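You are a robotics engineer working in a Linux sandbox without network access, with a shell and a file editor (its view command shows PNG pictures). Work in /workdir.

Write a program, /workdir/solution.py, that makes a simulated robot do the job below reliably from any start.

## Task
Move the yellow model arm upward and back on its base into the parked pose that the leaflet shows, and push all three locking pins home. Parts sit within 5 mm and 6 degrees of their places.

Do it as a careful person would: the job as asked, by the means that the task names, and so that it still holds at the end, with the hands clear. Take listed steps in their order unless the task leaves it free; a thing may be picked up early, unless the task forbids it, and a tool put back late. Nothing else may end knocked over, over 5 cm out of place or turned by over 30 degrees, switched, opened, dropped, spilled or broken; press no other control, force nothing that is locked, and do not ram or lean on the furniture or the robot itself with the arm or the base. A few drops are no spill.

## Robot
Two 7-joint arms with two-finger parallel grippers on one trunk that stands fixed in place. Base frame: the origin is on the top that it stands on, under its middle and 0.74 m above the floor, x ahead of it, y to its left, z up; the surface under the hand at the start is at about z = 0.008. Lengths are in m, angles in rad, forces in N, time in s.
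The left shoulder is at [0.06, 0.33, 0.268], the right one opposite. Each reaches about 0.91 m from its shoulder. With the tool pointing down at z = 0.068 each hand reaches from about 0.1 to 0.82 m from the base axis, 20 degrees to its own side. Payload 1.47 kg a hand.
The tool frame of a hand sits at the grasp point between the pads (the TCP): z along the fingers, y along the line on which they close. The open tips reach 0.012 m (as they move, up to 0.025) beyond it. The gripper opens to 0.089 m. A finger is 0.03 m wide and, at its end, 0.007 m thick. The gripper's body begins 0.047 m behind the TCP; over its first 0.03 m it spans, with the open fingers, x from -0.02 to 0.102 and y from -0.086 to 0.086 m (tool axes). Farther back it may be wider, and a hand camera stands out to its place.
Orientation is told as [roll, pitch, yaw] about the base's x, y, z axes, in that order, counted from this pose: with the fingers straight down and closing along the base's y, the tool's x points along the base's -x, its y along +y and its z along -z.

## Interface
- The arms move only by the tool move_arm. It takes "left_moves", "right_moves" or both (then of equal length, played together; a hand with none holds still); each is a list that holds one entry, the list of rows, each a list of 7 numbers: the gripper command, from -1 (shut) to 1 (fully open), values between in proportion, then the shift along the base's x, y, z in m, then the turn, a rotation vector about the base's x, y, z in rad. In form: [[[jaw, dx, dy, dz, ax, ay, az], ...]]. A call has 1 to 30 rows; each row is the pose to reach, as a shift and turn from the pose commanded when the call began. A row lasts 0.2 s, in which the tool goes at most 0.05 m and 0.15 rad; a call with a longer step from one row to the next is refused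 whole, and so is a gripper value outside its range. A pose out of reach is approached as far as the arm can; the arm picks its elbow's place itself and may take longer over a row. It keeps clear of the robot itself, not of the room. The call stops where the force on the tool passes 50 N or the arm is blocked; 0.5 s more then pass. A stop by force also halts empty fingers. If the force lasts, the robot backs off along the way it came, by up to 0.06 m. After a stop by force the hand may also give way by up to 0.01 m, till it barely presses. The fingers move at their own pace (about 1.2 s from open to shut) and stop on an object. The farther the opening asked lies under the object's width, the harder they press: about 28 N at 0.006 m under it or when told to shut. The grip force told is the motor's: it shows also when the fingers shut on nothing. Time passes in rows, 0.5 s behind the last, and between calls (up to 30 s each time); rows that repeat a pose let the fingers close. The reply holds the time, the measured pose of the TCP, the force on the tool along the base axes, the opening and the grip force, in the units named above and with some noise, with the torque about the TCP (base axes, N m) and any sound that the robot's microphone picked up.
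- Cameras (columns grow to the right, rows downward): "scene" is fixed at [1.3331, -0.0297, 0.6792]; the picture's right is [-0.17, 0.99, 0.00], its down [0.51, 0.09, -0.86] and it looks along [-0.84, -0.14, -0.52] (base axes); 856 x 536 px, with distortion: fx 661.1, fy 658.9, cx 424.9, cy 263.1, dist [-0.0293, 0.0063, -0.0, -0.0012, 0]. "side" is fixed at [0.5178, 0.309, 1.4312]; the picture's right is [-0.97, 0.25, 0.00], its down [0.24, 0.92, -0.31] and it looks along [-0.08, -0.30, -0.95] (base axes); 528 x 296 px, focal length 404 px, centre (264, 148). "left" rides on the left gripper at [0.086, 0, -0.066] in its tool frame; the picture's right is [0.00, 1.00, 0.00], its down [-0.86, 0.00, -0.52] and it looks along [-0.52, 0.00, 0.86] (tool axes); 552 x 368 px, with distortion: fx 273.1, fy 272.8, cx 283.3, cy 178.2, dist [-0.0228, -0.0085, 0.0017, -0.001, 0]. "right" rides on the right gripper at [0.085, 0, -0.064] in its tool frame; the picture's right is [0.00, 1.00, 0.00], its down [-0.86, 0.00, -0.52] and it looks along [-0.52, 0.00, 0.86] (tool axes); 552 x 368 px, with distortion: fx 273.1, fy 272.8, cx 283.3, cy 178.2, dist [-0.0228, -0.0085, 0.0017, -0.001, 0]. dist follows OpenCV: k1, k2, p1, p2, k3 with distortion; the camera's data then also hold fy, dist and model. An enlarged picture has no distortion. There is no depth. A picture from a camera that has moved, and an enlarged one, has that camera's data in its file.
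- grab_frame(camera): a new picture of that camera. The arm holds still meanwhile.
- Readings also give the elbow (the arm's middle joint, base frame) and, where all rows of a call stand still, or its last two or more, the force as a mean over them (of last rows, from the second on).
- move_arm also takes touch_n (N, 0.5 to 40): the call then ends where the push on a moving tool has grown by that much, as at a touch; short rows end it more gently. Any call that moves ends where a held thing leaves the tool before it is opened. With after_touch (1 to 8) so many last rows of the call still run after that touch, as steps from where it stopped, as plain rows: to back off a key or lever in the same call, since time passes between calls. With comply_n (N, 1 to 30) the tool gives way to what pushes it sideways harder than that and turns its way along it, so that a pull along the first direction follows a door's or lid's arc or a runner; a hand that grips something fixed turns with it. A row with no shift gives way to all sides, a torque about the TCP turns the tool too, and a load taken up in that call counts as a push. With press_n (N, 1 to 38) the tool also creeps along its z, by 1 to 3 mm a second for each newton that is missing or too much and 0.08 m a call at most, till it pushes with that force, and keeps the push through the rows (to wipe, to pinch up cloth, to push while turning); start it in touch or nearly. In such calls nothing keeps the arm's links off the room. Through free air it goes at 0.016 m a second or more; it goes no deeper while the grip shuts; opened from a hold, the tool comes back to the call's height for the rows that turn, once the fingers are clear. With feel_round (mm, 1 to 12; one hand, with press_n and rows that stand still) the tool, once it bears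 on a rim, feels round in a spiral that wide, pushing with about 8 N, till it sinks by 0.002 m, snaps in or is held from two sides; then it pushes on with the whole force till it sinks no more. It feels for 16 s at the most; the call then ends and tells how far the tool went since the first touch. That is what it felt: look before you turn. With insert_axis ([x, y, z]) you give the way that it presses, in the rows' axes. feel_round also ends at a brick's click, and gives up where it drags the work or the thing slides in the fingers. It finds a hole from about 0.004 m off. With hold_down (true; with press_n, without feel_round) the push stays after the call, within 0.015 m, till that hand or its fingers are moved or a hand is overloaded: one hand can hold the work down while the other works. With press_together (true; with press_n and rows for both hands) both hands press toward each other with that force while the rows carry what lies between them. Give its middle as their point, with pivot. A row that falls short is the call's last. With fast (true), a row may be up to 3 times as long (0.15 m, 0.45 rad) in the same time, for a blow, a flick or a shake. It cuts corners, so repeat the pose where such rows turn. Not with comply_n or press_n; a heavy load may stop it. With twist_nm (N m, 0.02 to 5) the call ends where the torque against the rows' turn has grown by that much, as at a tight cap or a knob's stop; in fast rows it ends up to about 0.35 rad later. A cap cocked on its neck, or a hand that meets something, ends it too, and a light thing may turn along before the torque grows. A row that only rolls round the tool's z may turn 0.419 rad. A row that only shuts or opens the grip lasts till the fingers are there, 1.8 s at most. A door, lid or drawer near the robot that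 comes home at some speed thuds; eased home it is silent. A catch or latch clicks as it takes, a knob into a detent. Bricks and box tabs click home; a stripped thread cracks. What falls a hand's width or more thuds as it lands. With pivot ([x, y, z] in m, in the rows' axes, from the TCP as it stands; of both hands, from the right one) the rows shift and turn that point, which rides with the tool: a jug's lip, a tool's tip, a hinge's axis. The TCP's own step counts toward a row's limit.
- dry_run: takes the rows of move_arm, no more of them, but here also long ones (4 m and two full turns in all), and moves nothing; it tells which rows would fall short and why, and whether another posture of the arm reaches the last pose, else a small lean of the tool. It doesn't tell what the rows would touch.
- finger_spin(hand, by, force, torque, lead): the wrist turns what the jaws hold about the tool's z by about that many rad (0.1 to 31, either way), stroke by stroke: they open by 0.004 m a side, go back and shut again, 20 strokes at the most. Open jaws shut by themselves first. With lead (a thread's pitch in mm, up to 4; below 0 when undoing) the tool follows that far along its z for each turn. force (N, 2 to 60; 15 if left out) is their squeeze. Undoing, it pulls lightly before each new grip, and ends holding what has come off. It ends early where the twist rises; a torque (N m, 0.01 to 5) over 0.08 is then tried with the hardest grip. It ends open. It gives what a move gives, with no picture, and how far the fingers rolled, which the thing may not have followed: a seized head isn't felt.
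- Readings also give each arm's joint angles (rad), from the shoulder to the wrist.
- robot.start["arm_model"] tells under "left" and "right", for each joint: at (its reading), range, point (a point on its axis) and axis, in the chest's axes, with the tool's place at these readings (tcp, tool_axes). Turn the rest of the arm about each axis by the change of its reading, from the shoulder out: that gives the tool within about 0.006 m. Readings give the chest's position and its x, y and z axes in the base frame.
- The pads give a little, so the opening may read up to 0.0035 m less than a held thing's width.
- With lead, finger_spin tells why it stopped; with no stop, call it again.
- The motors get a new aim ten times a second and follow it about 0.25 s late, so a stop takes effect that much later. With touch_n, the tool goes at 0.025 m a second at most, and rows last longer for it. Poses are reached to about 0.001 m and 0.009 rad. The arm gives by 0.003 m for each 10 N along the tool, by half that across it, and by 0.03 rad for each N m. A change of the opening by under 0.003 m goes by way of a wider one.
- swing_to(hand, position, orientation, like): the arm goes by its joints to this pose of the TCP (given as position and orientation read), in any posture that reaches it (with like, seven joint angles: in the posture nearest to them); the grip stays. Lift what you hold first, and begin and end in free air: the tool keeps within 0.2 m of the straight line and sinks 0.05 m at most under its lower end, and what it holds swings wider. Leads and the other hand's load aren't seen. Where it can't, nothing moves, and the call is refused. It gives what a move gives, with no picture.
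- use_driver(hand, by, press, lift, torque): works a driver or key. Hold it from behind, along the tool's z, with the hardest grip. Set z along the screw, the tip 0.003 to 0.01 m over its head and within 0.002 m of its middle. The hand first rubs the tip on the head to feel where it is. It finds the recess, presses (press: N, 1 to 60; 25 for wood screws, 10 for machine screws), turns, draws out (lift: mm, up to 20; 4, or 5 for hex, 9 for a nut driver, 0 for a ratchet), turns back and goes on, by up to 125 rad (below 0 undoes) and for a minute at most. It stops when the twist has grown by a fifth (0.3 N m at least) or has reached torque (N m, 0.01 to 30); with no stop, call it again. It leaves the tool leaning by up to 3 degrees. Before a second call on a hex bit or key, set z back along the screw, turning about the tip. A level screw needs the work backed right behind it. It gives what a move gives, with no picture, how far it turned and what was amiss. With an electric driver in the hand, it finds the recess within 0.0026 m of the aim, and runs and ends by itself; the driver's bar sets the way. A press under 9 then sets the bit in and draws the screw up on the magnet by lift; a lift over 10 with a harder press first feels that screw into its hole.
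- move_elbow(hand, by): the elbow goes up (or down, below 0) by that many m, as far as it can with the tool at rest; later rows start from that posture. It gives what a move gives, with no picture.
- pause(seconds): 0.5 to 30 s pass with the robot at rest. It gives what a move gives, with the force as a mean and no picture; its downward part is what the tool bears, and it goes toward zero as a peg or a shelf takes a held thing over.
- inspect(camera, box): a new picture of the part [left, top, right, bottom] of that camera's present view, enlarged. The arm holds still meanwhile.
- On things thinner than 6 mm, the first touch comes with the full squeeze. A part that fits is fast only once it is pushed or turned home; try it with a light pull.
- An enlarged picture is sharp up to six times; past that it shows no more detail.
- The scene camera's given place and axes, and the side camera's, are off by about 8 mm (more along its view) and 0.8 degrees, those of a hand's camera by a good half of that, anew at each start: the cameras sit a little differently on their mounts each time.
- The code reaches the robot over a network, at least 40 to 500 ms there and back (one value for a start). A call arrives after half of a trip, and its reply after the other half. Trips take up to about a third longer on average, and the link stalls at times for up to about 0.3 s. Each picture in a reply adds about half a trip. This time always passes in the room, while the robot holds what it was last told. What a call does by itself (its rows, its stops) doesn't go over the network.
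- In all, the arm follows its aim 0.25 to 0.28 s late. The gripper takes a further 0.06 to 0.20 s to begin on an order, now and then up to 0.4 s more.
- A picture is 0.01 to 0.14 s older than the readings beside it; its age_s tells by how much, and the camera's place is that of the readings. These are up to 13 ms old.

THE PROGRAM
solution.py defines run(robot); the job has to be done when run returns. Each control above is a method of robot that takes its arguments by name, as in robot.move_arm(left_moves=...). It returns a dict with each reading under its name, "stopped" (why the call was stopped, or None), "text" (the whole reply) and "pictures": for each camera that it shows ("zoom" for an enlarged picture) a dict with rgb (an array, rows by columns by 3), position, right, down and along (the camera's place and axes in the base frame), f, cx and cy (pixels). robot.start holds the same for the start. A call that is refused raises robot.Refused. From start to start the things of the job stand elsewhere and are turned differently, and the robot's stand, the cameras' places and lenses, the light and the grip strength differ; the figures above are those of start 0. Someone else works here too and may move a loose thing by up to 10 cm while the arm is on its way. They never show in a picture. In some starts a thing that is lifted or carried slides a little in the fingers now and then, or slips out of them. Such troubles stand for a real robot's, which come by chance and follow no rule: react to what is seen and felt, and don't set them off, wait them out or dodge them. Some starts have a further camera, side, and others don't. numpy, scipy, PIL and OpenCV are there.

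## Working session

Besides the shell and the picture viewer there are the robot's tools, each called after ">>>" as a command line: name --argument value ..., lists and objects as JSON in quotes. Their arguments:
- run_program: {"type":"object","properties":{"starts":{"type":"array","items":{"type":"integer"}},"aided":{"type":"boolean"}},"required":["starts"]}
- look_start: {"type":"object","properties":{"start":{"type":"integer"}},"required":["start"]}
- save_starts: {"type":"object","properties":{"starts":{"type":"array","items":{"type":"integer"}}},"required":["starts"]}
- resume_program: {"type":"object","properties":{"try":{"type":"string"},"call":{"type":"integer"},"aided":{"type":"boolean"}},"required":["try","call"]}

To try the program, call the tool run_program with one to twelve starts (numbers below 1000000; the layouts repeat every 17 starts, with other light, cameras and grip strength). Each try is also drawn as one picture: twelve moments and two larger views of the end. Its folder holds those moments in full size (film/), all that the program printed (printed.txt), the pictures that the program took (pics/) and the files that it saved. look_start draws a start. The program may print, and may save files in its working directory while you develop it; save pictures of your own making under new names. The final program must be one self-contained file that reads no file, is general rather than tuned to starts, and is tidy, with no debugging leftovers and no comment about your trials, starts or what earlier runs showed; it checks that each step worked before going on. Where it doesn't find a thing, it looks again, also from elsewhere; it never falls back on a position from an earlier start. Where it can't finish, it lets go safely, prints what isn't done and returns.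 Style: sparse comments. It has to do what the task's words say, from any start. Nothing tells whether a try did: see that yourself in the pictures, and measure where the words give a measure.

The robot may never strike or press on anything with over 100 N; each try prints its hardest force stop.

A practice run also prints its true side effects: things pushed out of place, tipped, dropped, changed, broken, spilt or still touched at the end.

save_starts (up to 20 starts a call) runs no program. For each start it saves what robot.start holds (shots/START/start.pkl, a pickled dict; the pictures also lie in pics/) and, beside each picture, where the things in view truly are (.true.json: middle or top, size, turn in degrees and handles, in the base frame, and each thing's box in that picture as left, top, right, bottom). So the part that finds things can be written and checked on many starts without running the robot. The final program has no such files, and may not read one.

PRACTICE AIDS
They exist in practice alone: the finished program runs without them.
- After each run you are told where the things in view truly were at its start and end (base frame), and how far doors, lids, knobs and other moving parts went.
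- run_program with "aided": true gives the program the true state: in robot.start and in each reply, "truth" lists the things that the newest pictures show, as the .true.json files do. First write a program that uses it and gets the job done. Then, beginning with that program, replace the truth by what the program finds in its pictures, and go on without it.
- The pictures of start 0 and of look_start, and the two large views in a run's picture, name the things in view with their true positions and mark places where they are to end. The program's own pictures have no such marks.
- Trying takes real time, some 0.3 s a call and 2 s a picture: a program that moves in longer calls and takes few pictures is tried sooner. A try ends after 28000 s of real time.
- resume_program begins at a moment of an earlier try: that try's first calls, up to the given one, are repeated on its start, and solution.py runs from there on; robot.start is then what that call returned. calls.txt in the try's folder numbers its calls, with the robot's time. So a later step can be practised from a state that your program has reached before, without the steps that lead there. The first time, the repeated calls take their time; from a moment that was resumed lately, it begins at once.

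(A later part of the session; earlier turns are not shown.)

```bash
cd /workdir; sed -n 1,400p solution.py
```

```text
"""Park the yellow training arm as its leaflet shows and push the three locking pins home."""
import warnings
from functools import lru_cache
from itertools import islice, permutations, product

import cv2
import numpy as np
from scipy.ndimage import gaussian_filter1d
from scipy.spatial import ConvexHull
from scipy.spatial.transform import Rotation

MM = 0.001
DEG = np.pi / 180
EX, EY, EZ = np.eye(3)
HANDS = ("left", "right")
TOOL_DOWN = np.diag([-1.0, 1.0, -1.0])


class Trouble(Exception):
    """A step did not go as planned."""


# ---------------------------------------------------------------- geometry

def unit(v):
    v = np.asarray(v, float)
    return v / np.maximum(np.linalg.norm(v, axis=-1, keepdims=True), 1e-12)


def cross(a, b):
    return a[..., [1, 2, 0]] * b[..., [2, 0, 1]] - a[..., [2, 0, 1]] * b[..., [1, 2, 0]]


def rot(v):
    return Rotation.from_rotvec(v).as_matrix()


def rotvec(R):
    return Rotation.from_matrix(R).as_rotvec()


def pose(p=(0, 0, 0), R=np.eye(3)):
    T = np.eye(4)
    T[:3, :3], T[:3, 3] = R, p
    return T


def axes(z, x):
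    z = unit(z)
    x = unit(x - z * (x @ z))
    return np.column_stack([x, cross(z, x), z])


def square_to(d):
    return axes(d, np.eye(3)[np.argmin(np.abs(d))])


def place(T, points):
    return np.asarray(points) @ T[:3, :3].T + T[:3, 3]


def moved(T, shift):
    return pose(T[:3, 3] + shift, T[:3, :3])


def inv(T):
    return np.linalg.inv(T)


def dense(poses, step=0.02, turn=0.08):
    out = [poses[0]]
    for B in poses[1:]:
        A = out[-1]
        d, w = B[:3, 3] - A[:3, 3], rotvec(B[:3, :3] @ A[:3, :3].T)
        n = max(1, int(np.ceil(max(np.linalg.norm(d) / step, np.linalg.norm(w) / turn) - 1e-6)))
        s = np.arange(1, n + 1)[:, None] / n
        out += [pose(p, R) for p, R in zip(A[:3, 3] + s * d, rot(s * w) @ A[:3, :3])]
    return np.array(out)


def circle(u, v, r, n=32):
    a = np.arange(n) * 2 * np.pi / n
    return np.c_[u + r * np.cos(a), v + r * np.sin(a)]


def ring(r, n=8):
    return np.c_[circle(0, 0, r, n), np.zeros(n)]


def oblong(u0, u1, v0, v1, cut=0):
    corners = [(u, v, np.sign(u0 + u1 - 2 * u), np.sign(v0 + v1 - 2 * v)) for u in (u0, u1) for v in (v0, v1)]
    return np.unique([p for u, v, a, b in corners for p in ((u + a * cut, v), (u, v + b * cut))], axis=0)


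def prism(outline, low, high, axis, bevel=0):
    """Corners in m of a prism given in mm; with a bevel, outline is a function of the inset."""
    layers = [(low, outline), (high, outline)] if not bevel else [
        (low, outline(bevel)), (low + bevel, outline(0)), (high - bevel, outline(0)), (high, outline(bevel))]
    return np.vstack([np.insert(np.asarray(o, float), axis, h, axis=1) for h, o in layers]) * MM


def box(x0, x1, y0, y1, z0, z1):
    return prism(oblong(x0, x1, y0, y1), z0, z1, 2)


class Solid:
    """A convex body. Its colour is Yellow, blacK, Light, Steel, Red or Grey."""

    def __init__(self, name, corners, colour="G", planes=None):
        self.name, self.corners, self.colour = name, corners, colour
        self.planes = np.unique(ConvexHull(corners).equations.round(7), axis=0) if planes is None else planes
        self.low, self.high = corners.min(0), corners.max(0)

    def at(self, T):
        normals = self.planes[:, :3] @ T[:3, :3].T
        planes = np.c_[normals, self.planes[:, 3] - normals @ T[:3, 3]]
        return Solid(self.name, place(T, self.corners), self.colour, planes)

    def skin(self, spacing):
        points = []
        for a, b, c in self.corners[ConvexHull(self.corners).simplices]:
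            n = int(np.ceil(max(map(np.linalg.norm, (b - a, c - b, a - c))) / spacing * 2))
            i, j = np.triu_indices(n + 1)
            points.append(a + np.outer(i, b - a) / n + np.outer(n - j, c - a) / n)
        points = np.vstack(points)
        first = np.unique(np.round(points / spacing), axis=0, return_index=True)[1]
        return np.vstack([self.corners, points[first]])


def gap(points, radii, solids, enough=0.03):
    """Least free distance from each row of balls to the solids."""
    flat = points.reshape(-1, 3)
    r = np.broadcast_to(radii, points.shape[:-1]).reshape(-1)
    best = np.full(len(flat), enough)
    reach = (r + enough)[:, None]
    low, high = flat - reach, flat + reach
    all_low, all_high = low.min(0), high.max(0)
    for s in solids:
        if (all_high < s.low).any() or (all_low > s.high).any():
            continue
        near = np.flatnonzero(((high > s.low) & (low < s.high)).all(1))
        if len(near):
            d = (flat[near] @ s.planes[:, :3].T + s.planes[:, 3]).max(1) - r[near]
            best[near] = np.minimum(best[near], d)
    return best.reshape(points.shape[:-1]).min(-1)


def first_hit(solids, eye, rays, reach=1e9):
    """Index of the solid that each ray meets first within its reach, or -1."""
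    depth = np.full((len(solids) + 1, len(rays)), np.inf)
    depth[-1] = reach
    for i, s in enumerate(solids):
        middle = (s.low + s.high) / 2 - eye
        near = np.flatnonzero(np.linalg.norm(cross(rays, middle), axis=1) < np.linalg.norm(s.high - s.low) / 2)
        slope = rays[near] @ s.planes[:, :3].T
        t = -(s.planes[:, :3] @ eye + s.planes[:, 3]) / np.where(np.abs(slope) < 1e-12, 1e-12, slope)
        enter, leave = np.where(slope < 0, t, -np.inf).max(1), np.where(slope >= 0, t, np.inf).min(1)
        depth[i, near] = np.where((enter < leave) & (enter > 0), enter, np.inf)
    hit = depth.argmin(0)
    return np.where(hit == len(solids), -1, hit)


# ---------------------------------------------------------------- the things of the job

# Model frame: origin on the table under the turret's axis, x to the pallet, y to the pin side.
# Joints: turret, upper arm, forearm, wrist. Each link's z runs along it.
TURRET, UPPER, FORE, WRIST = range(4)
JOINT_NAMES = ("turret", "upper arm", "forearm", "wrist")
WORKING = np.array([28, -55, -98, -27]) * DEG
PARKED = np.array([0, 18, -148, 35]) * DEG
LINK_LENGTHS = (0.128, 0.170, 0.140)


def rounded(*discs):
    return lambda inset: np.vstack([circle(u, v, r - inset) for u, v, r in discs])


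def tapered(disc, half_width, height):
    return lambda inset: np.vstack([rounded(disc)(inset), [[s * (half_width - inset), height] for s in (-1, 1)]])


MODEL = [(link, Solid(name, corners, colour)) for link, name, colour, corners in (
    (0, "plate", "L", prism(oblong(-105, 255, -99, 185, 4), 0, 8, 2)),
    (0, "flange", "K", prism(oblong(-90, 90, -90, 90, 16), 8, 15, 2)),
    (0, "block", "K", prism(oblong(-76, 76, -76, 76, 14), 15, 56, 2)),
    (1, "disc", "Y", prism(rounded((0, 0, 48), (-52.5, 52.5, 13)), 57, 72, 2, 1.5)),
    (1, "upright", "Y", prism(tapered((0, 128, 42), 42, 72), -26, -2, 1, 2)),
    (1, "motor", "K", prism(rounded((0, 128, 21)), -60, -26, 1, 1.5)),
    (2, "upper", "Y", prism(rounded((0, 0, 30), (0, 170, 23)), 0, 24, 1, 2)),
    (2, "cap", "K", prism(rounded((0, 0, 15)), 23, 28, 1, 1)),
    (2, "cap", "K", prism(rounded((0, 170, 15)), 23, 28, 1, 1)),
    (2, "label", "K", box(-9, 9, 24, 24.2, 56, 114)),
    (3, "elbow", "Y", prism(rounded((0, 0, 42)), -26, -2, 1, 2)),
    (3, "fore", "Y", prism(tapered((0, 140, 14), 21, 36), -26, -2, 1, 2)),
    (3, "motor", "K", prism(rounded((0, 0, 17)), -52, -26, 1, 1.5)),
    (4, "wrist", "K", prism(tapered((0, 0, 15), 12, 24), 0.5, 23.5, 1, 2)),
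    (4, "palm", "K", prism(lambda i: oblong(i - 19, 19 - i, 24 + i, 42 - i), 0, 24, 1, 1)),
    (4, "claw", "S", box(5.5, 13.5, 6, 18, 42, 66)),
    (4, "claw", "S", box(-13.5, -5.5, 6, 18, 42, 66)))]

# Name, link, mouth and way in of each hole, in the leaflet's order.
HOLES = (("turret pin", 1, np.array([-52, 52, 72]) * MM, -EZ),
         ("shoulder pin", 2, np.array([0, 24, 31]) * MM, -EY),
         ("elbow pin", 2, np.array([0, 24, 139]) * MM, -EY))
LOCKED_BY = (TURRET, UPPER, FORE)

# The bench that the model is screwed to, in the model frame.
TABLE = Solid("table", box(-1500, 1500, -700, 250, -60, 0))
FIXTURES = [Solid("pegboard", box(-1500, 1500, -700, -570, 0, 1200)),
            Solid("pallet", box(157, 249, -34, 58, 0, 21) @ rot(-WORKING[TURRET] * EZ)),
            Solid("pallet", box(164, 242, -27, 51, 0, 33) @ rot(-WORKING[TURRET] * EZ)),
            Solid("leaflet", box(100, 800, -570, -100, 0, 290)),
            Solid("leaflet", box(290, 800, -100, 100, 0, 290))]
# The robot's camera post, in the base frame.
POST = [Solid("post", prism(circle(0, 0, 52, 16), 0, 56, 2)),
        Solid("post", box(-120, 66, -34, 34, 55, 95)),
        Solid("post", np.vstack([box(-30, 15, -21, 21, 90, 91), box(-255, -195, -30, 30, 1000, 1001)]))]

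# Pin frame: origin in the middle of the head, z to the tip.
HEAD_R, HEAD_HALF, SHAFT_R, PIN_TIP = 9 * MM, 11 * MM, 4 * MM, 55 * MM
SHAFT, PIN_LENGTH = PIN_TIP - HEAD_HALF, PIN_TIP + HEAD_HALF
PIN = [Solid("head", np.vstack([prism(circle(0, 0, r), -z, z, 2) for r, z in ((9, 9.5), (8.6, 10.6), (7.5, 11))]), "R"),
       Solid("shaft", prism(circle(0, 0, 4), 11, 48, 2), "S"),
       Solid("tip", np.vstack([prism(circle(0, 0, 4), 47.9, 50, 2), prism(circle(0, 0, 2.3), 54.5, 55, 2)]), "S")]
RACK = Solid("rack", prism(oblong(-70, 70, -30, 30, 8), 0, 34, 2))
RACK_PITCH = 50 * MM
RACK_HOLES = np.array([(i * RACK_PITCH, 0, 34 * MM) for i in (-1, 0, 1)])


def link_frames(state):
    """Frames of base, turret, upper arm, forearm and wrist for (x, y, z, yaw, four joints)."""
    def turned(angle, i, j, p=(0, 0, 0)):
        T = pose(p)
        T[i, i] = T[j, j] = np.cos(angle)
        T[j, i], T[i, j] = np.sin(angle), -np.sin(angle)
        return T

    frames = [turned(state[3], 0, 1, state[:3])]
    frames.append(frames[0] @ turned(state[4], 0, 1))
    for length, angle in zip(LINK_LENGTHS, state[5:8]):
        frames.append(frames[-1] @ turned(angle, 0, 2, length * EZ))
    return frames


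def model_solids(state):
    frames = link_frames(state)
    return [solid.at(frames[link]) for link, solid in MODEL]


def pin_solids(T):
    return [solid.at(T) for solid in PIN]


# ---------------------------------------------------------------- the robot's body

PAD_HALF = 16 * MM
FULL_WIDTH = 0.089
HAND_CAMERA = pose([0.086, 0, -0.066], axes(np.array([-0.517, 0, 0.856]), EY))


def fingertip(width):
    """How far the tips reach beyond the TCP."""
    return np.sqrt(0.055 ** 2 - (width / 2 - 0.009) ** 2) - 0.030


@lru_cache(None)
def gripper_solids(width_mm):
    half, tip = width_mm / 2, fingertip(width_mm * MM) / MM
    knuckle = [np.interp(width_mm, (0, 36, 89), v) for v in ((53, 68, 89), (-38, -50, -67))]
    solids = []
    for side in (1, -1):
        mirror = np.array([1, side, 1])
        linkage = [(half + 4, tip - 40), (half + 18, tip - 40), (half + 33, tip - 56), knuckle,
                   (knuckle[0], knuckle[1] - 12), (40, -80), (8, -60)]
        solids += [Solid("pad", box(-16, 16, half, half + 7, tip - 40, tip) * mirror, "K"),
                   Solid("pad", box(-8, 8, half + 7, half + 14, tip - 46, tip - 8) * mirror, "K"),
                   Solid("linkage", prism(linkage, -14, 14, 0) * mirror, "K")]
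    return solids + [
        Solid("body", np.vstack([box(-22, 27, -51, 51, -48, -47), box(-37, 37, -51, 51, -152, -100)])),
        Solid("body", box(-58, -34, -17, 17, -119, -81)),
        Solid("body", prism(circle(0, 0, 55, 10), -200, -150, 2)),
        Solid("camera", prism([(75, -77), (97, -66), (109, -87), (88, -103), (35, -130), (35, -112)], -15, 15, 1))]


@lru_cache(None)
def gripper_skin(width_mm):
    """Points on the gripper and the berth that each needs."""
    grain = {"pad": (5, 0), "linkage": (12, 3), "body": (18, 8), "camera": (12, 6)}
    skins = [(s.skin(grain[s.name][0] * MM), grain[s.name][1] * MM) for s in gripper_solids(width_mm)]
    return np.vstack([p for p, _ in skins]), np.concatenate([np.full(len(p), r) for p, r in skins])


def tool_gap(poses, width, solids, held=None, enough=0.03):
    points, radii = gripper_skin(round(width / MM))
    if held is not None:
        points = np.vstack([points, place(held, np.outer(np.linspace(0, 0.051, 9), EZ))])
        radii = np.r_[radii, HEAD_R, HEAD_R, np.full(7, SHAFT_R)]
    poses = np.asarray(poses)
    return gap(points @ poses[:, :3, :3].transpose(0, 2, 1) + poses[:, None, :3, 3], radii, solids, enough)


class Arm:
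    """Kinematics of one arm, for many postures at once."""

    # Balls that cover the links: between which joints, how far along, and radius.
    BALLS = np.array([(0, 0, 0, 0.09), (0, 2, 0.35, 0.085), (0, 2, 0.7, 0.08), (2, 3, 0.5, 0.095),
                      (3, 4, 0.25, 0.08), (3, 4, 0.5, 0.07), (3, 4, 0.75, 0.07), (4, 4, 0, 0.078),
                      (4, 6, 0.5, 0.068), (7, 7, 0, 0.062), (6, 6, 0, 0.052)])

    def __init__(self, start, hand):
        model = start["arm_model"][hand]
        chest = pose(start["chest position"], np.array(start["chest axes"]).T)
        self.zero, self.limits = np.array(model["at"]), np.array(model["range"])
        self.points = place(chest, model["point"])
        self.axes = unit(np.array(model["axis"]) @ chest[:3, :3].T)
        self.tool = chest @ pose(model["tcp"], rot(rotvec(np.array(model["tool_axes"]).T)))
        self.skew = np.array([np.cross(np.eye(3), a) for a in self.axes])
        x, y = self.points[0, :2] / MM
        self.column = Solid("column", prism(circle(x, y, 68, 16), 0, 300, 2))

    def forward(self, Q):
        d = (Q - self.zero)[..., None, None]
        turns = np.eye(3) + np.sin(d) * self.skew + (1 - np.cos(d)) * (self.skew @ self.skew)
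        T, points, directions = np.tile(np.eye(4), (len(Q), 1, 1)), [], []
        for i, point in enumerate(self.points):
            points.append(T[:, :3, :3] @ point + T[:, :3, 3])
            directions.append(T[:, :3, :3] @ self.axes[i])
            T[:, :3, :3] = T[:, :3, :3] @ turns[:, i]
            T[:, :3, 3] = points[-1] - T[:, :3, :3] @ point
        return T @ self.tool, np.stack(points, 1), np.stack(directions, 1)

    def correction(self, Q, goal, damping=1e-5):
        T, points, directions = self.forward(Q)
        J = np.concatenate([cross(directions, T[:, None, :3, 3] - points), directions], 2)
        error = np.c_[goal[:3, 3] - T[:, :3, 3], rotvec(goal[:3, :3] @ T[:, :3, :3].transpose(0, 2, 1))]
        dq = J @ np.linalg.solve(J.transpose(0, 2, 1) @ J + damping * np.eye(6), error[..., None])
        return dq[..., 0], np.abs(error).max(1)

    def postures(self, goal, near):
        """Postures of the elbow-up kind that reach a pose."""
        rng = np.random.default_rng(0)
        way = goal[:2, 3] - self.points[0, :2]
        heading = np.arctan2(way[1], way[0]) * np.sign(self.axes[0, 2])
        Q = np.array([heading, 0.2, 0, 1.8, 0, 1.0, 0]) + rng.uniform(-1, 1, (60, 7)) * [.9, .7, 1, .6, 2.4, .9, 3]
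        Q[0] = near
        for i in range(36):
            dq, error = self.correction(Q, goal, 1e-3 if i < 24 else 1e-5)
            Q = Q + dq / np.maximum(1, np.abs(dq).max(1) / 0.5)[:, None]
            Q = np.clip(Q, self.limits[:, 0] + 0.05, self.limits[:, 1] - 0.05)
        Q = Q[(error < 2e-4) & (np.abs(Q[:, 2]) < 1.5)]
        return Q[np.sort(np.unique(np.round(Q / 0.3), axis=0, return_index=True)[1])]

    def follow(self, Q, poses):
        """Joint paths along the poses as the robot would take them, and their room to limits and singularities."""
        paths, room = [], np.full(len(Q), 0.5)
        for T in poses:
            before = Q
            for _ in range(3):
                dq, error = self.correction(Q, T)
                Q = Q + np.clip(dq, -1, 1)
                if (error[room > 0] < 0.01).all():
                    break
            room = np.minimum(room, np.minimum(Q - self.limits[:, 0], self.limits[:, 1] - Q).min(1))
            room = np.minimum(room, np.minimum(1.15 - np.abs(Q[:, 3] - 1.77), 0.45 - np.abs(Q - before).max(1)))
            room[error > 0.01] = -1
            paths.append(Q)
        return np.stack(paths, 1), room

    def balls(self, Q):
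        T, points, _ = self.forward(Q)
        points = np.concatenate([points, (points[:, 6] - 0.097 * T[:, :3, 2])[:, None]], 1)
        a, b, share, radii = self.BALLS.T
        a, b = points[:, a.astype(int)], points[:, b.astype(int)]
        return T, a + (b - a) * share[:, None], radii

    def link_gap(self, Q, solids):
        T, centres, radii = self.balls(Q)
        hand = np.array([[0, 0, -0.01], [0, 0, -0.08], [0.085, 0, -0.085]]) @ T[:, :3, :3].transpose(0, 2, 1)
        far = np.concatenate([centres[:, 7:], hand + T[:, None, :3, 3]], 1)
        reach = np.r_[radii[7:], 0.035, 0.055, 0.03][:, None] + radii[:3] - 0.015
        own = (np.linalg.norm(far[:, :, None] - centres[:, None, :3], axis=3) - reach).min((1, 2))
        return np.minimum.reduce([gap(centres[:, 1:], radii[1:], solids, 0.06), own,
                                  gap(centres[:, 6:], radii[6:], [self.column], 0.06)])

    def solids(self, q, width):
        T, centres, radii = self.balls(q[None])
        ball = unit([p for p in np.ndindex(3, 3, 3) if p != (1, 1, 1)] - np.ones(3)) * 1.1
        return ([Solid("arm", c + r * ball) for c, r in zip(centres[0], radii)] + [self.column]
                + [s.at(T[0]) for s in gripper_solids(round(width / MM))])


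# ---------------------------------------------------------------- moving a hand

class Hand:
    """One arm of the robot: its readings, its moves and the planning of them."""

    def __init__(self, job, name):
        self.job, self.name = job, name
        self.arm = Arm(job.robot.start, name)
        self.aim = self.pose
```

>>> run_program --starts '[3001,3002,3003,3004,3005,3006,3007,3008,3009,3010]'

```text
start 3001: the program ran to its end; ended at 402 s after 226 calls; force stops 0; side effects: none; picture: runs/039_start3001/film.png
truly, at the start (base frame, m): locking pin middle [0.267, 0.175, 0.009], turned -44.0 degrees; locking pin middle [0.349, 0.091, 0.009], turned 151.0 degrees; locking pin middle [0.397, 0.114, 0.009], turned 138.0 degrees; model upper arm middle [0.46, -0.19, 0.172], turned to -55.0 degrees (shut -55.0, open 18.0); model turret middle [0.39, -0.192, 0.1], turned to 28.0 degrees (shut -40.0, open 60.0); model forearm middle [0.538, -0.245, 0.196], turned to -98.0 degrees (shut -148.0, open -60.0); model wrist middle [0.593, -0.233, 0.08], turned to -27.0 degrees (shut -50.0, open 35.0); locking pin rack middle [0.262, 0.021, 0.017], turned 135.0 degrees
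truly, at the end (base frame, m): locking pin middle [0.396, -0.111, 0.062], turned -19.0 degrees; locking pin middle [0.399, -0.168, 0.157], turned 136.0 degrees; locking pin middle [0.374, -0.144, 0.26], turned -46.0 degrees; model upper arm middle [0.388, -0.158, 0.201], turned to 18.3 degrees (shut -55.0, open 18.0); locking pin rack middle [0.262, 0.021, 0.017], turned 135.0 degrees; model forearm middle [0.364, -0.175, 0.268], turned to -148.3 degrees (shut -148.0, open -60.0); model turret middle [0.387, -0.188, 0.1], turned to 0.0 degrees (shut -40.0, open 60.0); model wrist middle [0.456, -0.228, 0.197], turned to 34.1 degrees (shut -50.0, open 35.0); leaflet middle [0.58, -0.616, 0.133], turned 144.0 degrees
truly, parts that move: model upper arm turns from -55 (shut) to 18 (open) degrees: -55 at the start, -55 to 18.3 on the way, 18.3 at the end; model turret turns from -40 (shut) to 60 (open) degrees: 28 at the start, 0 to 29.8 on the way, 0 at the end; model forearm turns from -148 (shut) to -60 (open) degrees: -98 at the start, -148.3 to -98 on the way, -148.3 at the end; model wrist turns from -50 (shut) to 35 (open) degrees: -27 at the start, -27.4 to 34.9 on the way, 34.1 at the end
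the fingers did not close on the pin
The model arm is parked and its three pins are home.

start 3002: the program ran to its end; ended at 649 s after 302 calls; force stops 0; side effects: none; picture: runs/039_start3002/film.png
truly, at the start (base frame, m): locking pin middle [0.051, 0.152, 0.009], turned 170.0 degrees; locking pin middle [0.31, 0.149, 0.009], turned -42.0 degrees; locking pin middle [0.318, 0.036, 0.011], turned 173.0 degrees; model upper arm middle [0.389, -0.12, 0.172], turned to -55.0 degrees (shut -55.0, open 18.0); model forearm middle [0.468, -0.174, 0.196], turned to -98.0 degrees (shut -148.0, open -60.0); model turret middle [0.319, -0.121, 0.1], turned to 28.0 degrees (shut -40.0, open 60.0); model wrist middle [0.522, -0.162, 0.08], turned to -27.0 degrees (shut -50.0, open 35.0); locking pin rack middle [0.191, 0.092, 0.017], turned 135.0 degrees
truly, at the end (base frame, m): locking pin middle [0.304, -0.073, 0.26], turned 135.0 degrees; locking pin middle [0.325, -0.039, 0.062], turned -56.0 degrees; locking pin middle [0.328, -0.097, 0.157], turned 136.0 degrees; model upper arm middle [0.317, -0.087, 0.201], turned to 18.3 degrees (shut -55.0, open 18.0); locking pin rack middle [0.191, 0.092, 0.017], turned 135.0 degrees; model forearm middle [0.294, -0.105, 0.268], turned to -148.3 degrees (shut -148.0, open -60.0); model turret middle [0.316, -0.118, 0.1], turned to -0.1 degrees (shut -40.0, open 60.0); model wrist middle [0.386, -0.158, 0.197], turned to 34.4 degrees (shut -50.0, open 35.0); leaflet middle [0.61, -0.59, 0.133], turned 144.0 degrees
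truly, parts that move: model upper arm turns from -55 (shut) to 18 (open) degrees: -55 at the start, -55 to 18.3 on the way, 18.3 at the end; model forearm turns from -148 (shut) to -60 (open) degrees: -98 at the start, -148.3 to -98 on the way, -148.3 at the end; model turret turns from -40 (shut) to 60 (open) degrees: 28 at the start, -0.2 to 29.4 on the way, -0.1 at the end; model wrist turns from -50 (shut) to 35 (open) degrees: -27 at the start, -27.4 to 35.3 on the way, 34.4 at the end
the left arm would not swing
the left arm would not swing
the left arm would not swing
the left arm would not swing
The model arm is parked and its three pins are home.

start 3003: the program ran to its end; ended at 304 s after 182 calls; force stops 0; side effects: none; picture: runs/039_start3003/film.png
truly, at the start (base frame, m): locking pin middle [0.407, 0.007, 0.011], turned -125.0 degrees; locking pin middle [0.273, 0.171, 0.009], turned 134.0 degrees; locking pin middle [0.201, -0.024, 0.009], turned 20.0 degrees; model upper arm middle [0.46, -0.19, 0.172], turned to -55.0 degrees (shut -55.0, open 18.0); model forearm middle [0.538, -0.245, 0.196], turned to -98.0 degrees (shut -148.0, open -60.0); model turret middle [0.39, -0.192, 0.1], turned to 28.0 degrees (shut -40.0, open 60.0); model wrist middle [0.593, -0.233, 0.08], turned to -27.0 degrees (shut -50.0, open 35.0); locking pin rack middle [0.262, 0.021, 0.017], turned 135.0 degrees
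truly, at the end (base frame, m): locking pin middle [0.396, -0.11, 0.062], turned -91.0 degrees; locking pin middle [0.398, -0.168, 0.157], turned 136.0 degrees; locking pin middle [0.374, -0.144, 0.26], turned 135.0 degrees; model upper arm middle [0.388, -0.158, 0.201], turned to 18.3 degrees (shut -55.0, open 18.0); locking pin rack middle [0.262, 0.021, 0.017], turned 135.0 degrees; model forearm middle [0.364, -0.175, 0.268], turned to -148.3 degrees (shut -148.0, open -60.0); model turret middle [0.387, -0.188, 0.1], turned to -0.0 degrees (shut -40.0, open 60.0); model wrist middle [0.456, -0.229, 0.197], turned to 34.1 degrees (shut -50.0, open 35.0); leaflet middle [0.652, -0.64, 0.133], turned 139.0 degrees
truly, parts that move: model upper arm turns from -55 (shut) to 18 (open) degrees: -55 at the start, -55 to 18.3 on the way, 18.3 at the end; model forearm turns from -148 (shut) to -60 (open) degrees: -98 at the start, -148.3 to -98 on the way, -148.3 at the end; model turret turns from -40 (shut) to 60 (open) degrees: 28 at the start, -0.1 to 29.5 on the way, -0 at the end; model wrist turns from -50 (shut) to 35 (open) degrees: -27 at the start, -27.4 to 35 on the way, 34.1 at the end
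the left hand was stopped: stopped in row 2 (left hand): the held thing left the tool; the commanded pose is now the measured one
The model arm is parked and its three pins are home.

start 3004: the program ran to its end; ended at 300 s after 175 calls; force stops 0; side effects: none; picture: runs/039_start3004/film.png
truly, at the start (base frame, m): locking pin middle [0.129, -0.131, 0.009], turned 93.0 degrees; locking pin middle [0.132, 0.094, 0.009], turned -168.0 degrees; locking pin middle [0.181, 0.112, 0.009], turned -26.0 degrees; model upper arm middle [0.46, -0.19, 0.172], turned to -55.0 degrees (shut -55.0, open 18.0); model forearm middle [0.538, -0.245, 0.196], turned to -98.0 degrees (shut -148.0, open -60.0); model turret middle [0.39, -0.192, 0.1], turned to 28.0 degrees (shut -40.0, open 60.0); locking pin rack middle [0.262, 0.021, 0.017], turned 135.0 degrees; model wrist middle [0.593, -0.233, 0.08], turned to -27.0 degrees (shut -50.0, open 35.0)
truly, at the end (base frame, m): locking pin middle [0.374, -0.144, 0.26], turned 135.0 degrees; locking pin middle [0.396, -0.111, 0.062], turned 98.0 degrees; locking pin middle [0.398, -0.168, 0.157], turned 136.0 degrees; model upper arm middle [0.388, -0.158, 0.201], turned to 18.3 degrees (shut -55.0, open 18.0); locking pin rack middle [0.262, 0.021, 0.017], turned 135.0 degrees; model forearm middle [0.364, -0.175, 0.268], turned to -148.3 degrees (shut -148.0, open -60.0); model turret middle [0.387, -0.188, 0.1], turned to 0.1 degrees (shut -40.0, open 60.0); model wrist middle [0.456, -0.228, 0.197], turned to 34.4 degrees (shut -50.0, open 35.0); leaflet middle [0.53, -0.662, 0.133], turned 127.0 degrees
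truly, parts that move: model upper arm turns from -55 (shut) to 18 (open) degrees: -55 at the start, -55 to 18.3 on the way, 18.3 at the end; model forearm turns from -148 (shut) to -60 (open) degrees: -98 at the start, -148.3 to -98 on the way, -148.3 at the end; model turret turns from -40 (shut) to 60 (open) degrees: 28 at the start, 0.1 to 29.9 on the way, 0.1 at the end; model wrist turns from -50 (shut) to 35 (open) degrees: -27 at the start, -27.2 to 35.3 on the way, 34.4 at the end
The model arm is parked and its three pins are home.

start 3005: the program ran to its end; ended at 378 s after 224 calls; force stops 0; side effects: none; picture: runs/039_start3005/film.png
truly, at the start (base frame, m): locking pin middle [0.221, -0.104, 0.009], turned 111.0 degrees; locking pin middle [0.131, -0.016, 0.009], turned 58.0 degrees; locking pin middle [0.248, -0.05, 0.009], turned 80.0 degrees; model forearm middle [0.538, -0.245, 0.196], turned to -98.0 degrees (shut -148.0, open -60.0); model upper arm middle [0.46, -0.19, 0.172], turned to -55.0 degrees (shut -55.0, open 18.0); model turret middle [0.39, -0.192, 0.1], turned to 28.0 degrees (shut -40.0, open 60.0); model wrist middle [0.593, -0.233, 0.08], turned to -27.0 degrees (shut -50.0, open 35.0); leaflet middle [0.482, -0.636, 0.133], turned 133.0 degrees; locking pin rack middle [0.262, 0.021, 0.017], turned 135.0 degrees
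truly, at the end (base frame, m): locking pin middle [0.398, -0.168, 0.157], turned 132.0 degrees; locking pin middle [0.396, -0.11, 0.062], turned -24.0 degrees; locking pin middle [0.374, -0.144, 0.26], turned 135.0 degrees; model upper arm middle [0.388, -0.158, 0.201], turned to 18.3 degrees (shut -55.0, open 18.0); locking pin rack middle [0.262, 0.021, 0.017], turned 135.0 degrees; model forearm middle [0.364, -0.175, 0.268], turned to -148.3 degrees (shut -148.0, open -60.0); model turret middle [0.387, -0.188, 0.1], turned to 0.1 degrees (shut -40.0, open 60.0); model wrist middle [0.456, -0.228, 0.197], turned to 34.0 degrees (shut -50.0, open 35.0); leaflet middle [0.482, -0.636, 0.133], turned 133.0 degrees
truly, parts that move: model forearm turns from -148 (shut) to -60 (open) degrees: -98 at the start, -148.3 to -98 on the way, -148.3 at the end; model upper arm turns from -55 (shut) to 18 (open) degrees: -55 at the start, -55 to 18.3 on the way, 18.3 at the end; model turret turns from -40 (shut) to 60 (open) degrees: 28 at the start, 0.1 to 30.3 on the way, 0.1 at the end; model wrist turns from -50 (shut) to 35 (open) degrees: -27 at the start, -27.7 to 34.9 on the way, 34 at the end
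the left hand was stopped: stopped in row 1 (left hand): the held thing left the tool; the commanded pose is now the measured one
the left hand was stopped: stopped in row 23 (left hand): the held thing left the tool; the commanded pose is now the measured one
The model arm is parked and its three pins are home.

start 3006: the program ran to its end; ended at 405 s after 203 calls; force stops 0; side effects: none; picture: runs/039_start3006/film.png
truly, at the start (base frame, m): locking pin middle [0.283, 0.12, 0.009], turned 13.0 degrees; locking pin middle [0.207, 0.196, 0.009], turned -105.0 degrees; locking pin middle [0.022, 0.168, 0.009], turned -149.0 degrees; model upper arm middle [0.389, -0.12, 0.172], turned to -55.0 degrees (shut -55.0, open 18.0); model forearm middle [0.468, -0.174, 0.196], turned to -98.0 degrees (shut -148.0, open -60.0); model turret middle [0.319, -0.121, 0.1], turned to 28.0 degrees (shut -40.0, open 60.0); model wrist middle [0.522, -0.162, 0.08], turned to -27.0 degrees (shut -50.0, open 35.0); locking pin rack middle [0.191, 0.092, 0.017], turned 135.0 degrees
truly, at the end (base frame, m): locking pin middle [0.325, -0.04, 0.062], turned -73.0 degrees; locking pin middle [0.304, -0.073, 0.26], turned 136.0 degrees; locking pin middle [0.328, -0.097, 0.157], turned 138.0 degrees; model upper arm middle [0.317, -0.087, 0.201], turned to 18.3 degrees (shut -55.0, open 18.0); model forearm middle [0.294, -0.105, 0.268], turned to -148.3 degrees (shut -148.0, open -60.0); model wrist middle [0.386, -0.158, 0.197], turned to 34.5 degrees (shut -50.0, open 35.0); model turret middle [0.316, -0.118, 0.1], turned to 0.1 degrees (shut -40.0, open 60.0); locking pin rack middle [0.191, 0.092, 0.017], turned 135.0 degrees; leaflet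 middle [0.574, -0.591, 0.133], turned 131.0 degrees
truly, parts that move: model upper arm turns from -55 (shut) to 18 (open) degrees: -55 at the start, -55 to 18.3 on the way, 18.3 at the end; model forearm turns from -148 (shut) to -60 (open) degrees: -98 at the start, -148.3 to -98 on the way, -148.3 at the end; model turret turns from -40 (shut) to 60 (open) degrees: 28 at the start, 0 to 29.3 on the way, 0.1 at the end; model wrist turns from -50 (shut) to 35 (open) degrees: -27 at the start, -27.7 to 35.3 on the way, 34.5 at the end
The model arm is parked and its three pins are home.

start 3007: the program ran to its end; ended at 343 s after 199 calls; force stops 0; side effects: none; picture: runs/039_start3007/film.png
truly, at the start (base frame, m): locking pin middle [0.232, -0.021, 0.009], turned -72.0 degrees; locking pin middle [0.298, 0.269, 0.004], turned 112.0 degrees; locking pin middle [0.089, 0.165, 0.009], turned 93.0 degrees; model upper arm middle [0.389, -0.12, 0.172], turned to -55.0 degrees (shut -55.0, open 18.0); model forearm middle [0.468, -0.174, 0.196], turned to -98.0 degrees (shut -148.0, open -60.0); model turret middle [0.319, -0.121, 0.1], turned to 28.0 degrees (shut -40.0, open 60.0); model wrist middle [0.522, -0.162, 0.08], turned to -27.0 degrees (shut -50.0, open 35.0); locking pin rack middle [0.191, 0.092, 0.017], turned 135.0 degrees
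truly, at the end (base frame, m): locking pin middle [0.325, -0.04, 0.062], turned -84.0 degrees; locking pin middle [0.328, -0.097, 0.157], turned -42.0 degrees; locking pin middle [0.304, -0.073, 0.26], turned -36.0 degrees; model forearm middle [0.294, -0.105, 0.268], turned to -148.3 degrees (shut -148.0, open -60.0); model upper arm middle [0.317, -0.087, 0.201], turned to 18.3 degrees (shut -55.0, open 18.0); model wrist middle [0.386, -0.158, 0.197], turned to 34.0 degrees (shut -50.0, open 35.0); model turret middle [0.316, -0.118, 0.1], turned to 0.0 degrees (shut -40.0, open 60.0); locking pin rack middle [0.191, 0.092, 0.017], turned 135.0 degrees; leaflet middle [0.354, -0.577, 0.133], turned 130.0 degrees
truly, parts that move: model upper arm turns from -55 (shut) to 18 (open) degrees: -55 at the start, -55 to 18.3 on the way, 18.3 at the end; model forearm turns from -148 (shut) to -60 (open) degrees: -98 at the start, -148.3 to -98 on the way, -148.3 at the end; model turret turns from -40 (shut) to 60 (open) degrees: 28 at the start, -0.2 to 29.2 on the way, 0 at the end; model wrist turns from -50 (shut) to 35 (open) degrees: -27 at the start, -28.1 to 35.3 on the way, 34 at the end
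the fingers did not close on the pin
The model arm is parked and its three pins are home.

start 3008: the program ran to its end; ended at 311 s after 174 calls; force stops 0; side effects: none; picture: runs/039_start3008/film.png
truly, at the start (base frame, m): locking pin middle [0.233, -0.081, 0.009], turned -101.0 degrees; locking pin middle [0.372, 0.022, 0.009], turned -133.0 degrees; locking pin middle [0.311, 0.146, 0.009], turned -48.0 degrees; model upper arm middle [0.46, -0.19, 0.172], turned to -55.0 degrees (shut -55.0, open 18.0); model forearm middle [0.538, -0.245, 0.196], turned to -98.0 degrees (shut -148.0, open -60.0); model turret middle [0.39, -0.192, 0.1], turned to 28.0 degrees (shut -40.0, open 60.0); model wrist middle [0.593, -0.233, 0.08], turned to -27.0 degrees (shut -50.0, open 35.0); locking pin rack middle [0.262, 0.021, 0.017], turned 135.0 degrees
truly, at the end (base frame, m): locking pin middle [0.396, -0.11, 0.062], turned -53.0 degrees; locking pin middle [0.374, -0.144, 0.26], turned 135.0 degrees; locking pin middle [0.398, -0.168, 0.157], turned 137.0 degrees; model upper arm middle [0.388, -0.158, 0.201], turned to 18.3 degrees (shut -55.0, open 18.0); locking pin rack middle [0.262, 0.021, 0.017], turned 135.0 degrees; model forearm middle [0.364, -0.175, 0.268], turned to -148.3 degrees (shut -148.0, open -60.0); model turret middle [0.387, -0.188, 0.1], turned to -0.0 degrees (shut -40.0, open 60.0); model wrist middle [0.456, -0.228, 0.197], turned to 34.4 degrees (shut -50.0, open 35.0); leaflet middle [0.62, -0.641, 0.133], turned 135.0 degrees
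truly, parts that move: model upper arm turns from -55 (shut) to 18 (open) degrees: -55 at the start, -55 to 18.3 on the way, 18.3 at the end; model forearm turns from -148 (shut) to -60 (open) degrees: -98 at the start, -148.3 to -98 on the way, -148.3 at the end; model turret turns from -40 (shut) to 60 (open) degrees: 28 at the start, -0.1 to 29.4 on the way, -0 at the end; model wrist turns from -50 (shut) to 35 (open) degrees: -27 at the start, -27.7 to 35.3 on the way, 34.4 at the end
The model arm is parked and its three pins are home.

start 3009: the program ran to its end; ended at 359 s after 205 calls; force stops 0; side effects: none; picture: runs/039_start3009/film.png
truly, at the start (base frame, m): locking pin middle [0.124, 0.075, 0.009], turned 90.0 degrees; locking pin middle [0.189, -0.079, 0.009], turned 14.0 degrees; locking pin middle [0.374, 0.063, 0.009], turned -119.0 degrees; model upper arm middle [0.46, -0.19, 0.172], turned to -55.0 degrees (shut -55.0, open 18.0); model forearm middle [0.538, -0.245, 0.196], turned to -98.0 degrees (shut -148.0, open -60.0); model turret middle [0.39, -0.192, 0.1], turned to 28.0 degrees (shut -40.0, open 60.0); model wrist middle [0.593, -0.233, 0.08], turned to -27.0 degrees (shut -50.0, open 35.0); locking pin rack middle [0.262, 0.021, 0.017], turned 135.0 degrees; leaflet middle [0.502, -0.579, 0.133], turned 146.0 degrees
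truly, at the end (base frame, m): locking pin middle [0.399, -0.168, 0.157], turned 136.0 degrees; locking pin middle [0.374, -0.144, 0.26], turned 135.0 degrees; locking pin middle [0.396, -0.11, 0.062], turned -46.0 degrees; model upper arm middle [0.388, -0.158, 0.201], turned to 18.3 degrees (shut -55.0, open 18.0); locking pin rack middle [0.262, 0.021, 0.017], turned 135.0 degrees; model forearm middle [0.364, -0.175, 0.268], turned to -148.3 degrees (shut -148.0, open -60.0); model turret middle [0.387, -0.188, 0.1], turned to 0.0 degrees (shut -40.0, open 60.0); model wrist middle [0.456, -0.228, 0.197], turned to 34.4 degrees (shut -50.0, open 35.0); leaflet middle [0.502, -0.579, 0.133], turned 146.0 degrees
truly, parts that move: model upper arm turns from -55 (shut) to 18 (open) degrees: -55 at the start, -55 to 18.3 on the way, 18.3 at the end; model forearm turns from -148 (shut) to -60 (open) degrees: -98 at the start, -148.3 to -98 on the way, -148.3 at the end; model turret turns from -40 (shut) to 60 (open) degrees: 28 at the start, -0 to 29.1 on the way, 0 at the end; model wrist turns from -50 (shut) to 35 (open) degrees: -27 at the start, -27.2 to 35.3 on the way, 34.4 at the end
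The model arm is parked and its three pins are home.

start 3010: the program ran to its end; ended at 509 s after 262 calls; force stops 0; side effects: none; picture: runs/039_start3010/film.png
truly, at the start (base frame, m): locking pin middle [0.093, 0.069, 0.009], turned 43.0 degrees; locking pin middle [0.279, 0.127, 0.009], turned -32.0 degrees; locking pin middle [0.143, -0.119, 0.009], turned 45.0 degrees; model forearm middle [0.468, -0.174, 0.196], turned to -98.0 degrees (shut -148.0, open -60.0); model upper arm middle [0.389, -0.12, 0.172], turned to -55.0 degrees (shut -55.0, open 18.0); model turret middle [0.319, -0.121, 0.1], turned to 28.0 degrees (shut -40.0, open 60.0); model wrist middle [0.522, -0.162, 0.08], turned to -27.0 degrees (shut -50.0, open 35.0); locking pin rack middle [0.191, 0.092, 0.017], turned 135.0 degrees
truly, at the end (base frame, m): locking pin middle [0.328, -0.097, 0.157], turned 138.0 degrees; locking pin middle [0.325, -0.04, 0.062], turned -55.0 degrees; locking pin middle [0.304, -0.073, 0.26], turned 135.0 degrees; model upper arm middle [0.317, -0.087, 0.201], turned to 18.3 degrees (shut -55.0, open 18.0); model forearm middle [0.294, -0.105, 0.268], turned to -148.3 degrees (shut -148.0, open -60.0); model wrist middle [0.386, -0.158, 0.197], turned to 34.2 degrees (shut -50.0, open 35.0); model turret middle [0.316, -0.118, 0.1], turned to 0.1 degrees (shut -40.0, open 60.0); locking pin rack middle [0.191, 0.092, 0.017], turned 135.0 degrees; leaflet middle [0.556, -0.602, 0.133], turned 151.0 degrees
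truly, parts that move: model forearm turns from -148 (shut) to -60 (open) degrees: -98 at the start, -148.3 to -98 on the way, -148.3 at the end; model upper arm turns from -55 (shut) to 18 (open) degrees: -55 at the start, -55 to 18.3 on the way, 18.3 at the end; model turret turns from -40 (shut) to 60 (open) degrees: 28 at the start, -0.2 to 29.5 on the way, 0.1 at the end; model wrist turns from -50 (shut) to 35 (open) degrees: -27 at the start, -27.2 to 35.3 on the way, 34.2 at the end
the fingers did not close on the pin
The model arm is parked and its three pins are home.
```

```bash
cd /workdir; cmp solution.py dev/final_v3.py && echo same; ls runs/039_start3001 runs/039_start3001/film; for s in 3001 3002 3003 3004 3005 3006 3007 3008 3009 3010; do echo "== $s"; cat runs/039_start$s/printed.txt; ls runs/039_start$s/pics | grep png | tail -4 | tr '\n' ' '; echo; done
```

```text
same
runs/039_start3001:
calls.txt
film
film.png
pics
printed.txt
solution.py

runs/039_start3001/film:
00_0s.png
01_23s.png
02_40s.png
03_70s.png
04_93s.png
05_113s.png
06_145s.png
07_178s.png
08_223s.png
09_282s.png
10_339s.png
11_402s.png
== 3001
the fingers did not close on the pin
The model arm is parked and its three pins are home.
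262_zoom.png 263_zoom.png 264_left.png 265_zoom.png 
== 3002
the left arm would not swing
the left arm would not swing
the left arm would not swing
the left arm would not swing
The model arm is parked and its three pins are home.
339_zoom.png 340_zoom.png 341_left.png 342_zoom.png 
== 3003
the left hand was stopped: stopped in row 2 (left hand): the held thing left the tool; the commanded pose is now the measured one
The model arm is parked and its three pins are home.
213_zoom.png 214_zoom.png 215_left.png 216_zoom.png 
== 3004
The model arm is parked and its three pins are home.
205_zoom.png 206_zoom.png 207_left.png 208_zoom.png 
== 3005
the left hand was stopped: stopped in row 1 (left hand): the held thing left the tool; the commanded pose is now the measured one
the left hand was stopped: stopped in row 23 (left hand): the held thing left the tool; the commanded pose is now the measured one
The model arm is parked and its three pins are home.
258_zoom.png 259_zoom.png 260_left.png 261_zoom.png 
== 3006
The model arm is parked and its three pins are home.
236_zoom.png 237_zoom.png 238_zoom.png 239_zoom.png 
== 3007
the fingers did not close on the pin
The model arm is parked and its three pins are home.
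230_zoom.png 231_zoom.png 232_zoom.png 233_zoom.png 
== 3008
The model arm is parked and its three pins are home.
205_zoom.png 206_zoom.png 207_left.png 208_zoom.png 
== 3009
The model arm is parked and its three pins are home.
238_zoom.png 239_zoom.png 240_left.png 241_zoom.png 
== 3010
the fingers did not close on the pin
The model arm is parked and its three pins are home.
299_zoom.png 300_zoom.png 301_zoom.png 302_zoom.png 
```

View /workdir/runs/039_start3005/film.png

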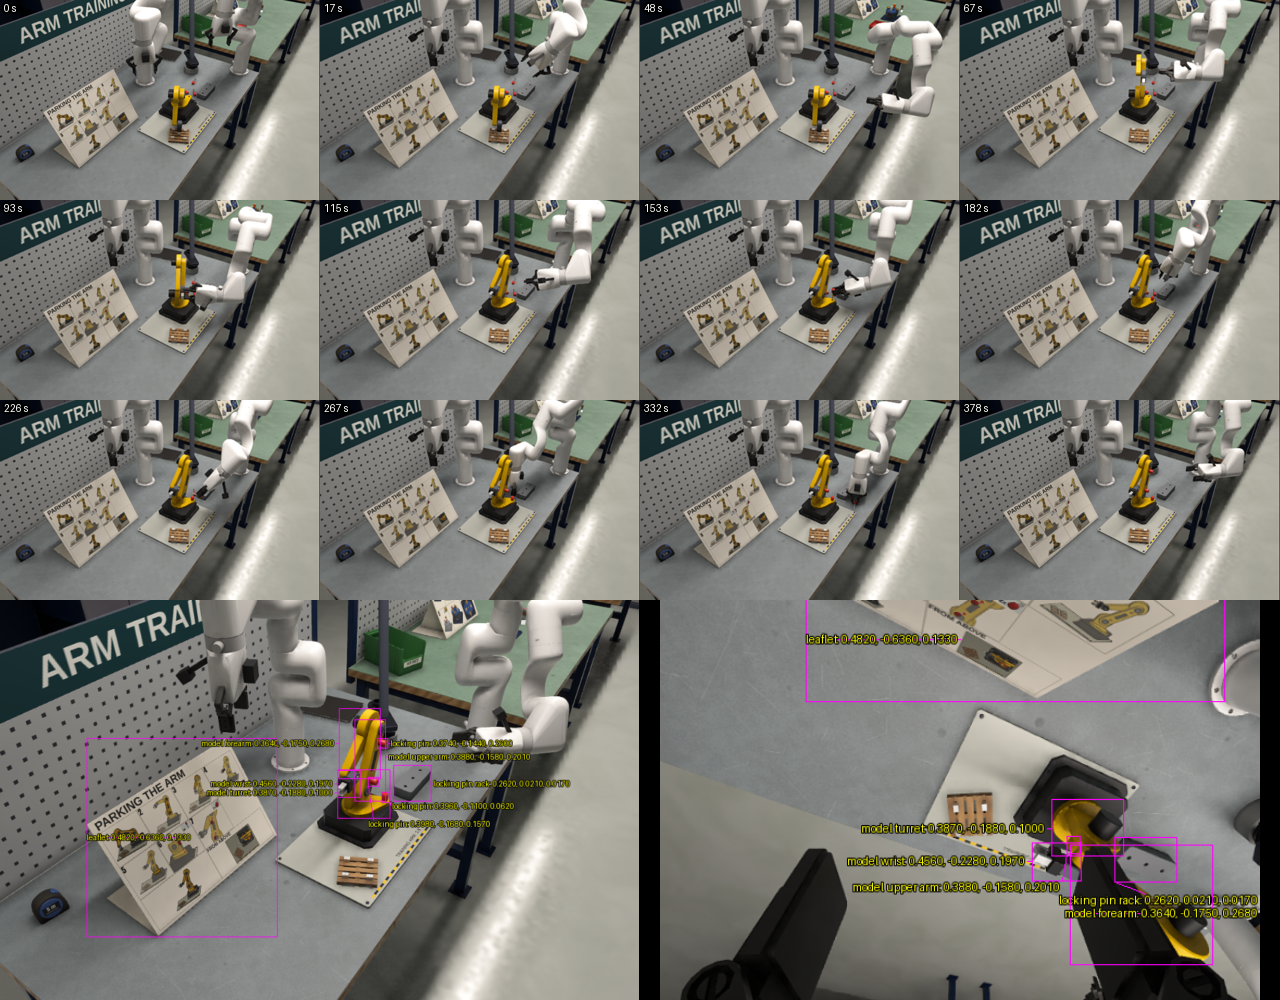

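```bash
cd /workdir; cat > dev/last_montage.py <<'E'
import glob, cv2, numpy as np
rows=[]
for s in range(3001,3011):
    fs=sorted(glob.glob(f'runs/039_start{s}/pics/*_zoom.png'))[-3:]
    ims=[cv2.resize(cv2.imread(f),(260,220),interpolation=cv2.INTER_AREA) for f in fs]
    r=np.hstack(ims); cv2.putText(r,str(s),(4,18),0,0.6,(0,255,0),2); rows.append(r)
M=np.hstack([np.vstack(rows[:5]),np.vstack(rows[5:])])
cv2.imwrite('dev/last_montage.png',M); print(M.shape)
E
OMP_NUM_THREADS=1 python3 dev/last_montage.py; for s in 3001 3002 3003 3004 3005 3006 3007 3008 3009 3010; do cmp solution.py runs/039_start$s/solution.py; done; grep -n "open(\|pickle\|imwrite\|np.load\|np.save\|truth" solution.py; grep -n "#" solution.py
```

```text
(1100, 1560, 3)
23:# ---------------------------------------------------------------- geometry
163:# ---------------------------------------------------------------- the things of the job
165:# Model frame: origin on the table under the turret's axis, x to the pallet, y to the pin side.
166:# Joints: turret, upper arm, forearm, wrist. Each link's z runs along it.
201:# Name, link, mouth and way in of each hole, in the leaflet's order.
207:# The bench that the model is screwed to, in the model frame.
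214:# The robot's camera post, in the base frame.
219:# Pin frame: origin in the middle of the head, z to the tip.
254:# ---------------------------------------------------------------- the robot's body
305:    # Balls that cover the links: between which joints, how far along, and radius.
392:# ---------------------------------------------------------------- moving a hand
553:# ---------------------------------------------------------------- seeing
842:        # The shaft of a standing pin hides a slot of its head.
1000:# ---------------------------------------------------------------- planning the hands' work
1010:    # Link, fingertip's place on it, way off the contact, turn of the fingers, and how far to overdrive.
1087:# With the tip away from the camera, it looks along the pin and shows well where the tip is.
1099:# A pin that stands on its head is taken slantwise by its shaft, so that the hand can tip it over to lay it down.
1233:# ---------------------------------------------------------------- the job
1250:    # -------- what is where
1275:    # -------- looking
1337:    # -------- finding the model
1403:    # -------- parking the model
1450:    # -------- finding the pins
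1524:    # -------- planning for the pins
1618:    # -------- handling the pins
1652:            # The tips reach farther as they close, so a wide grip closes no more than it must.
1847:    # -------- the whole
```

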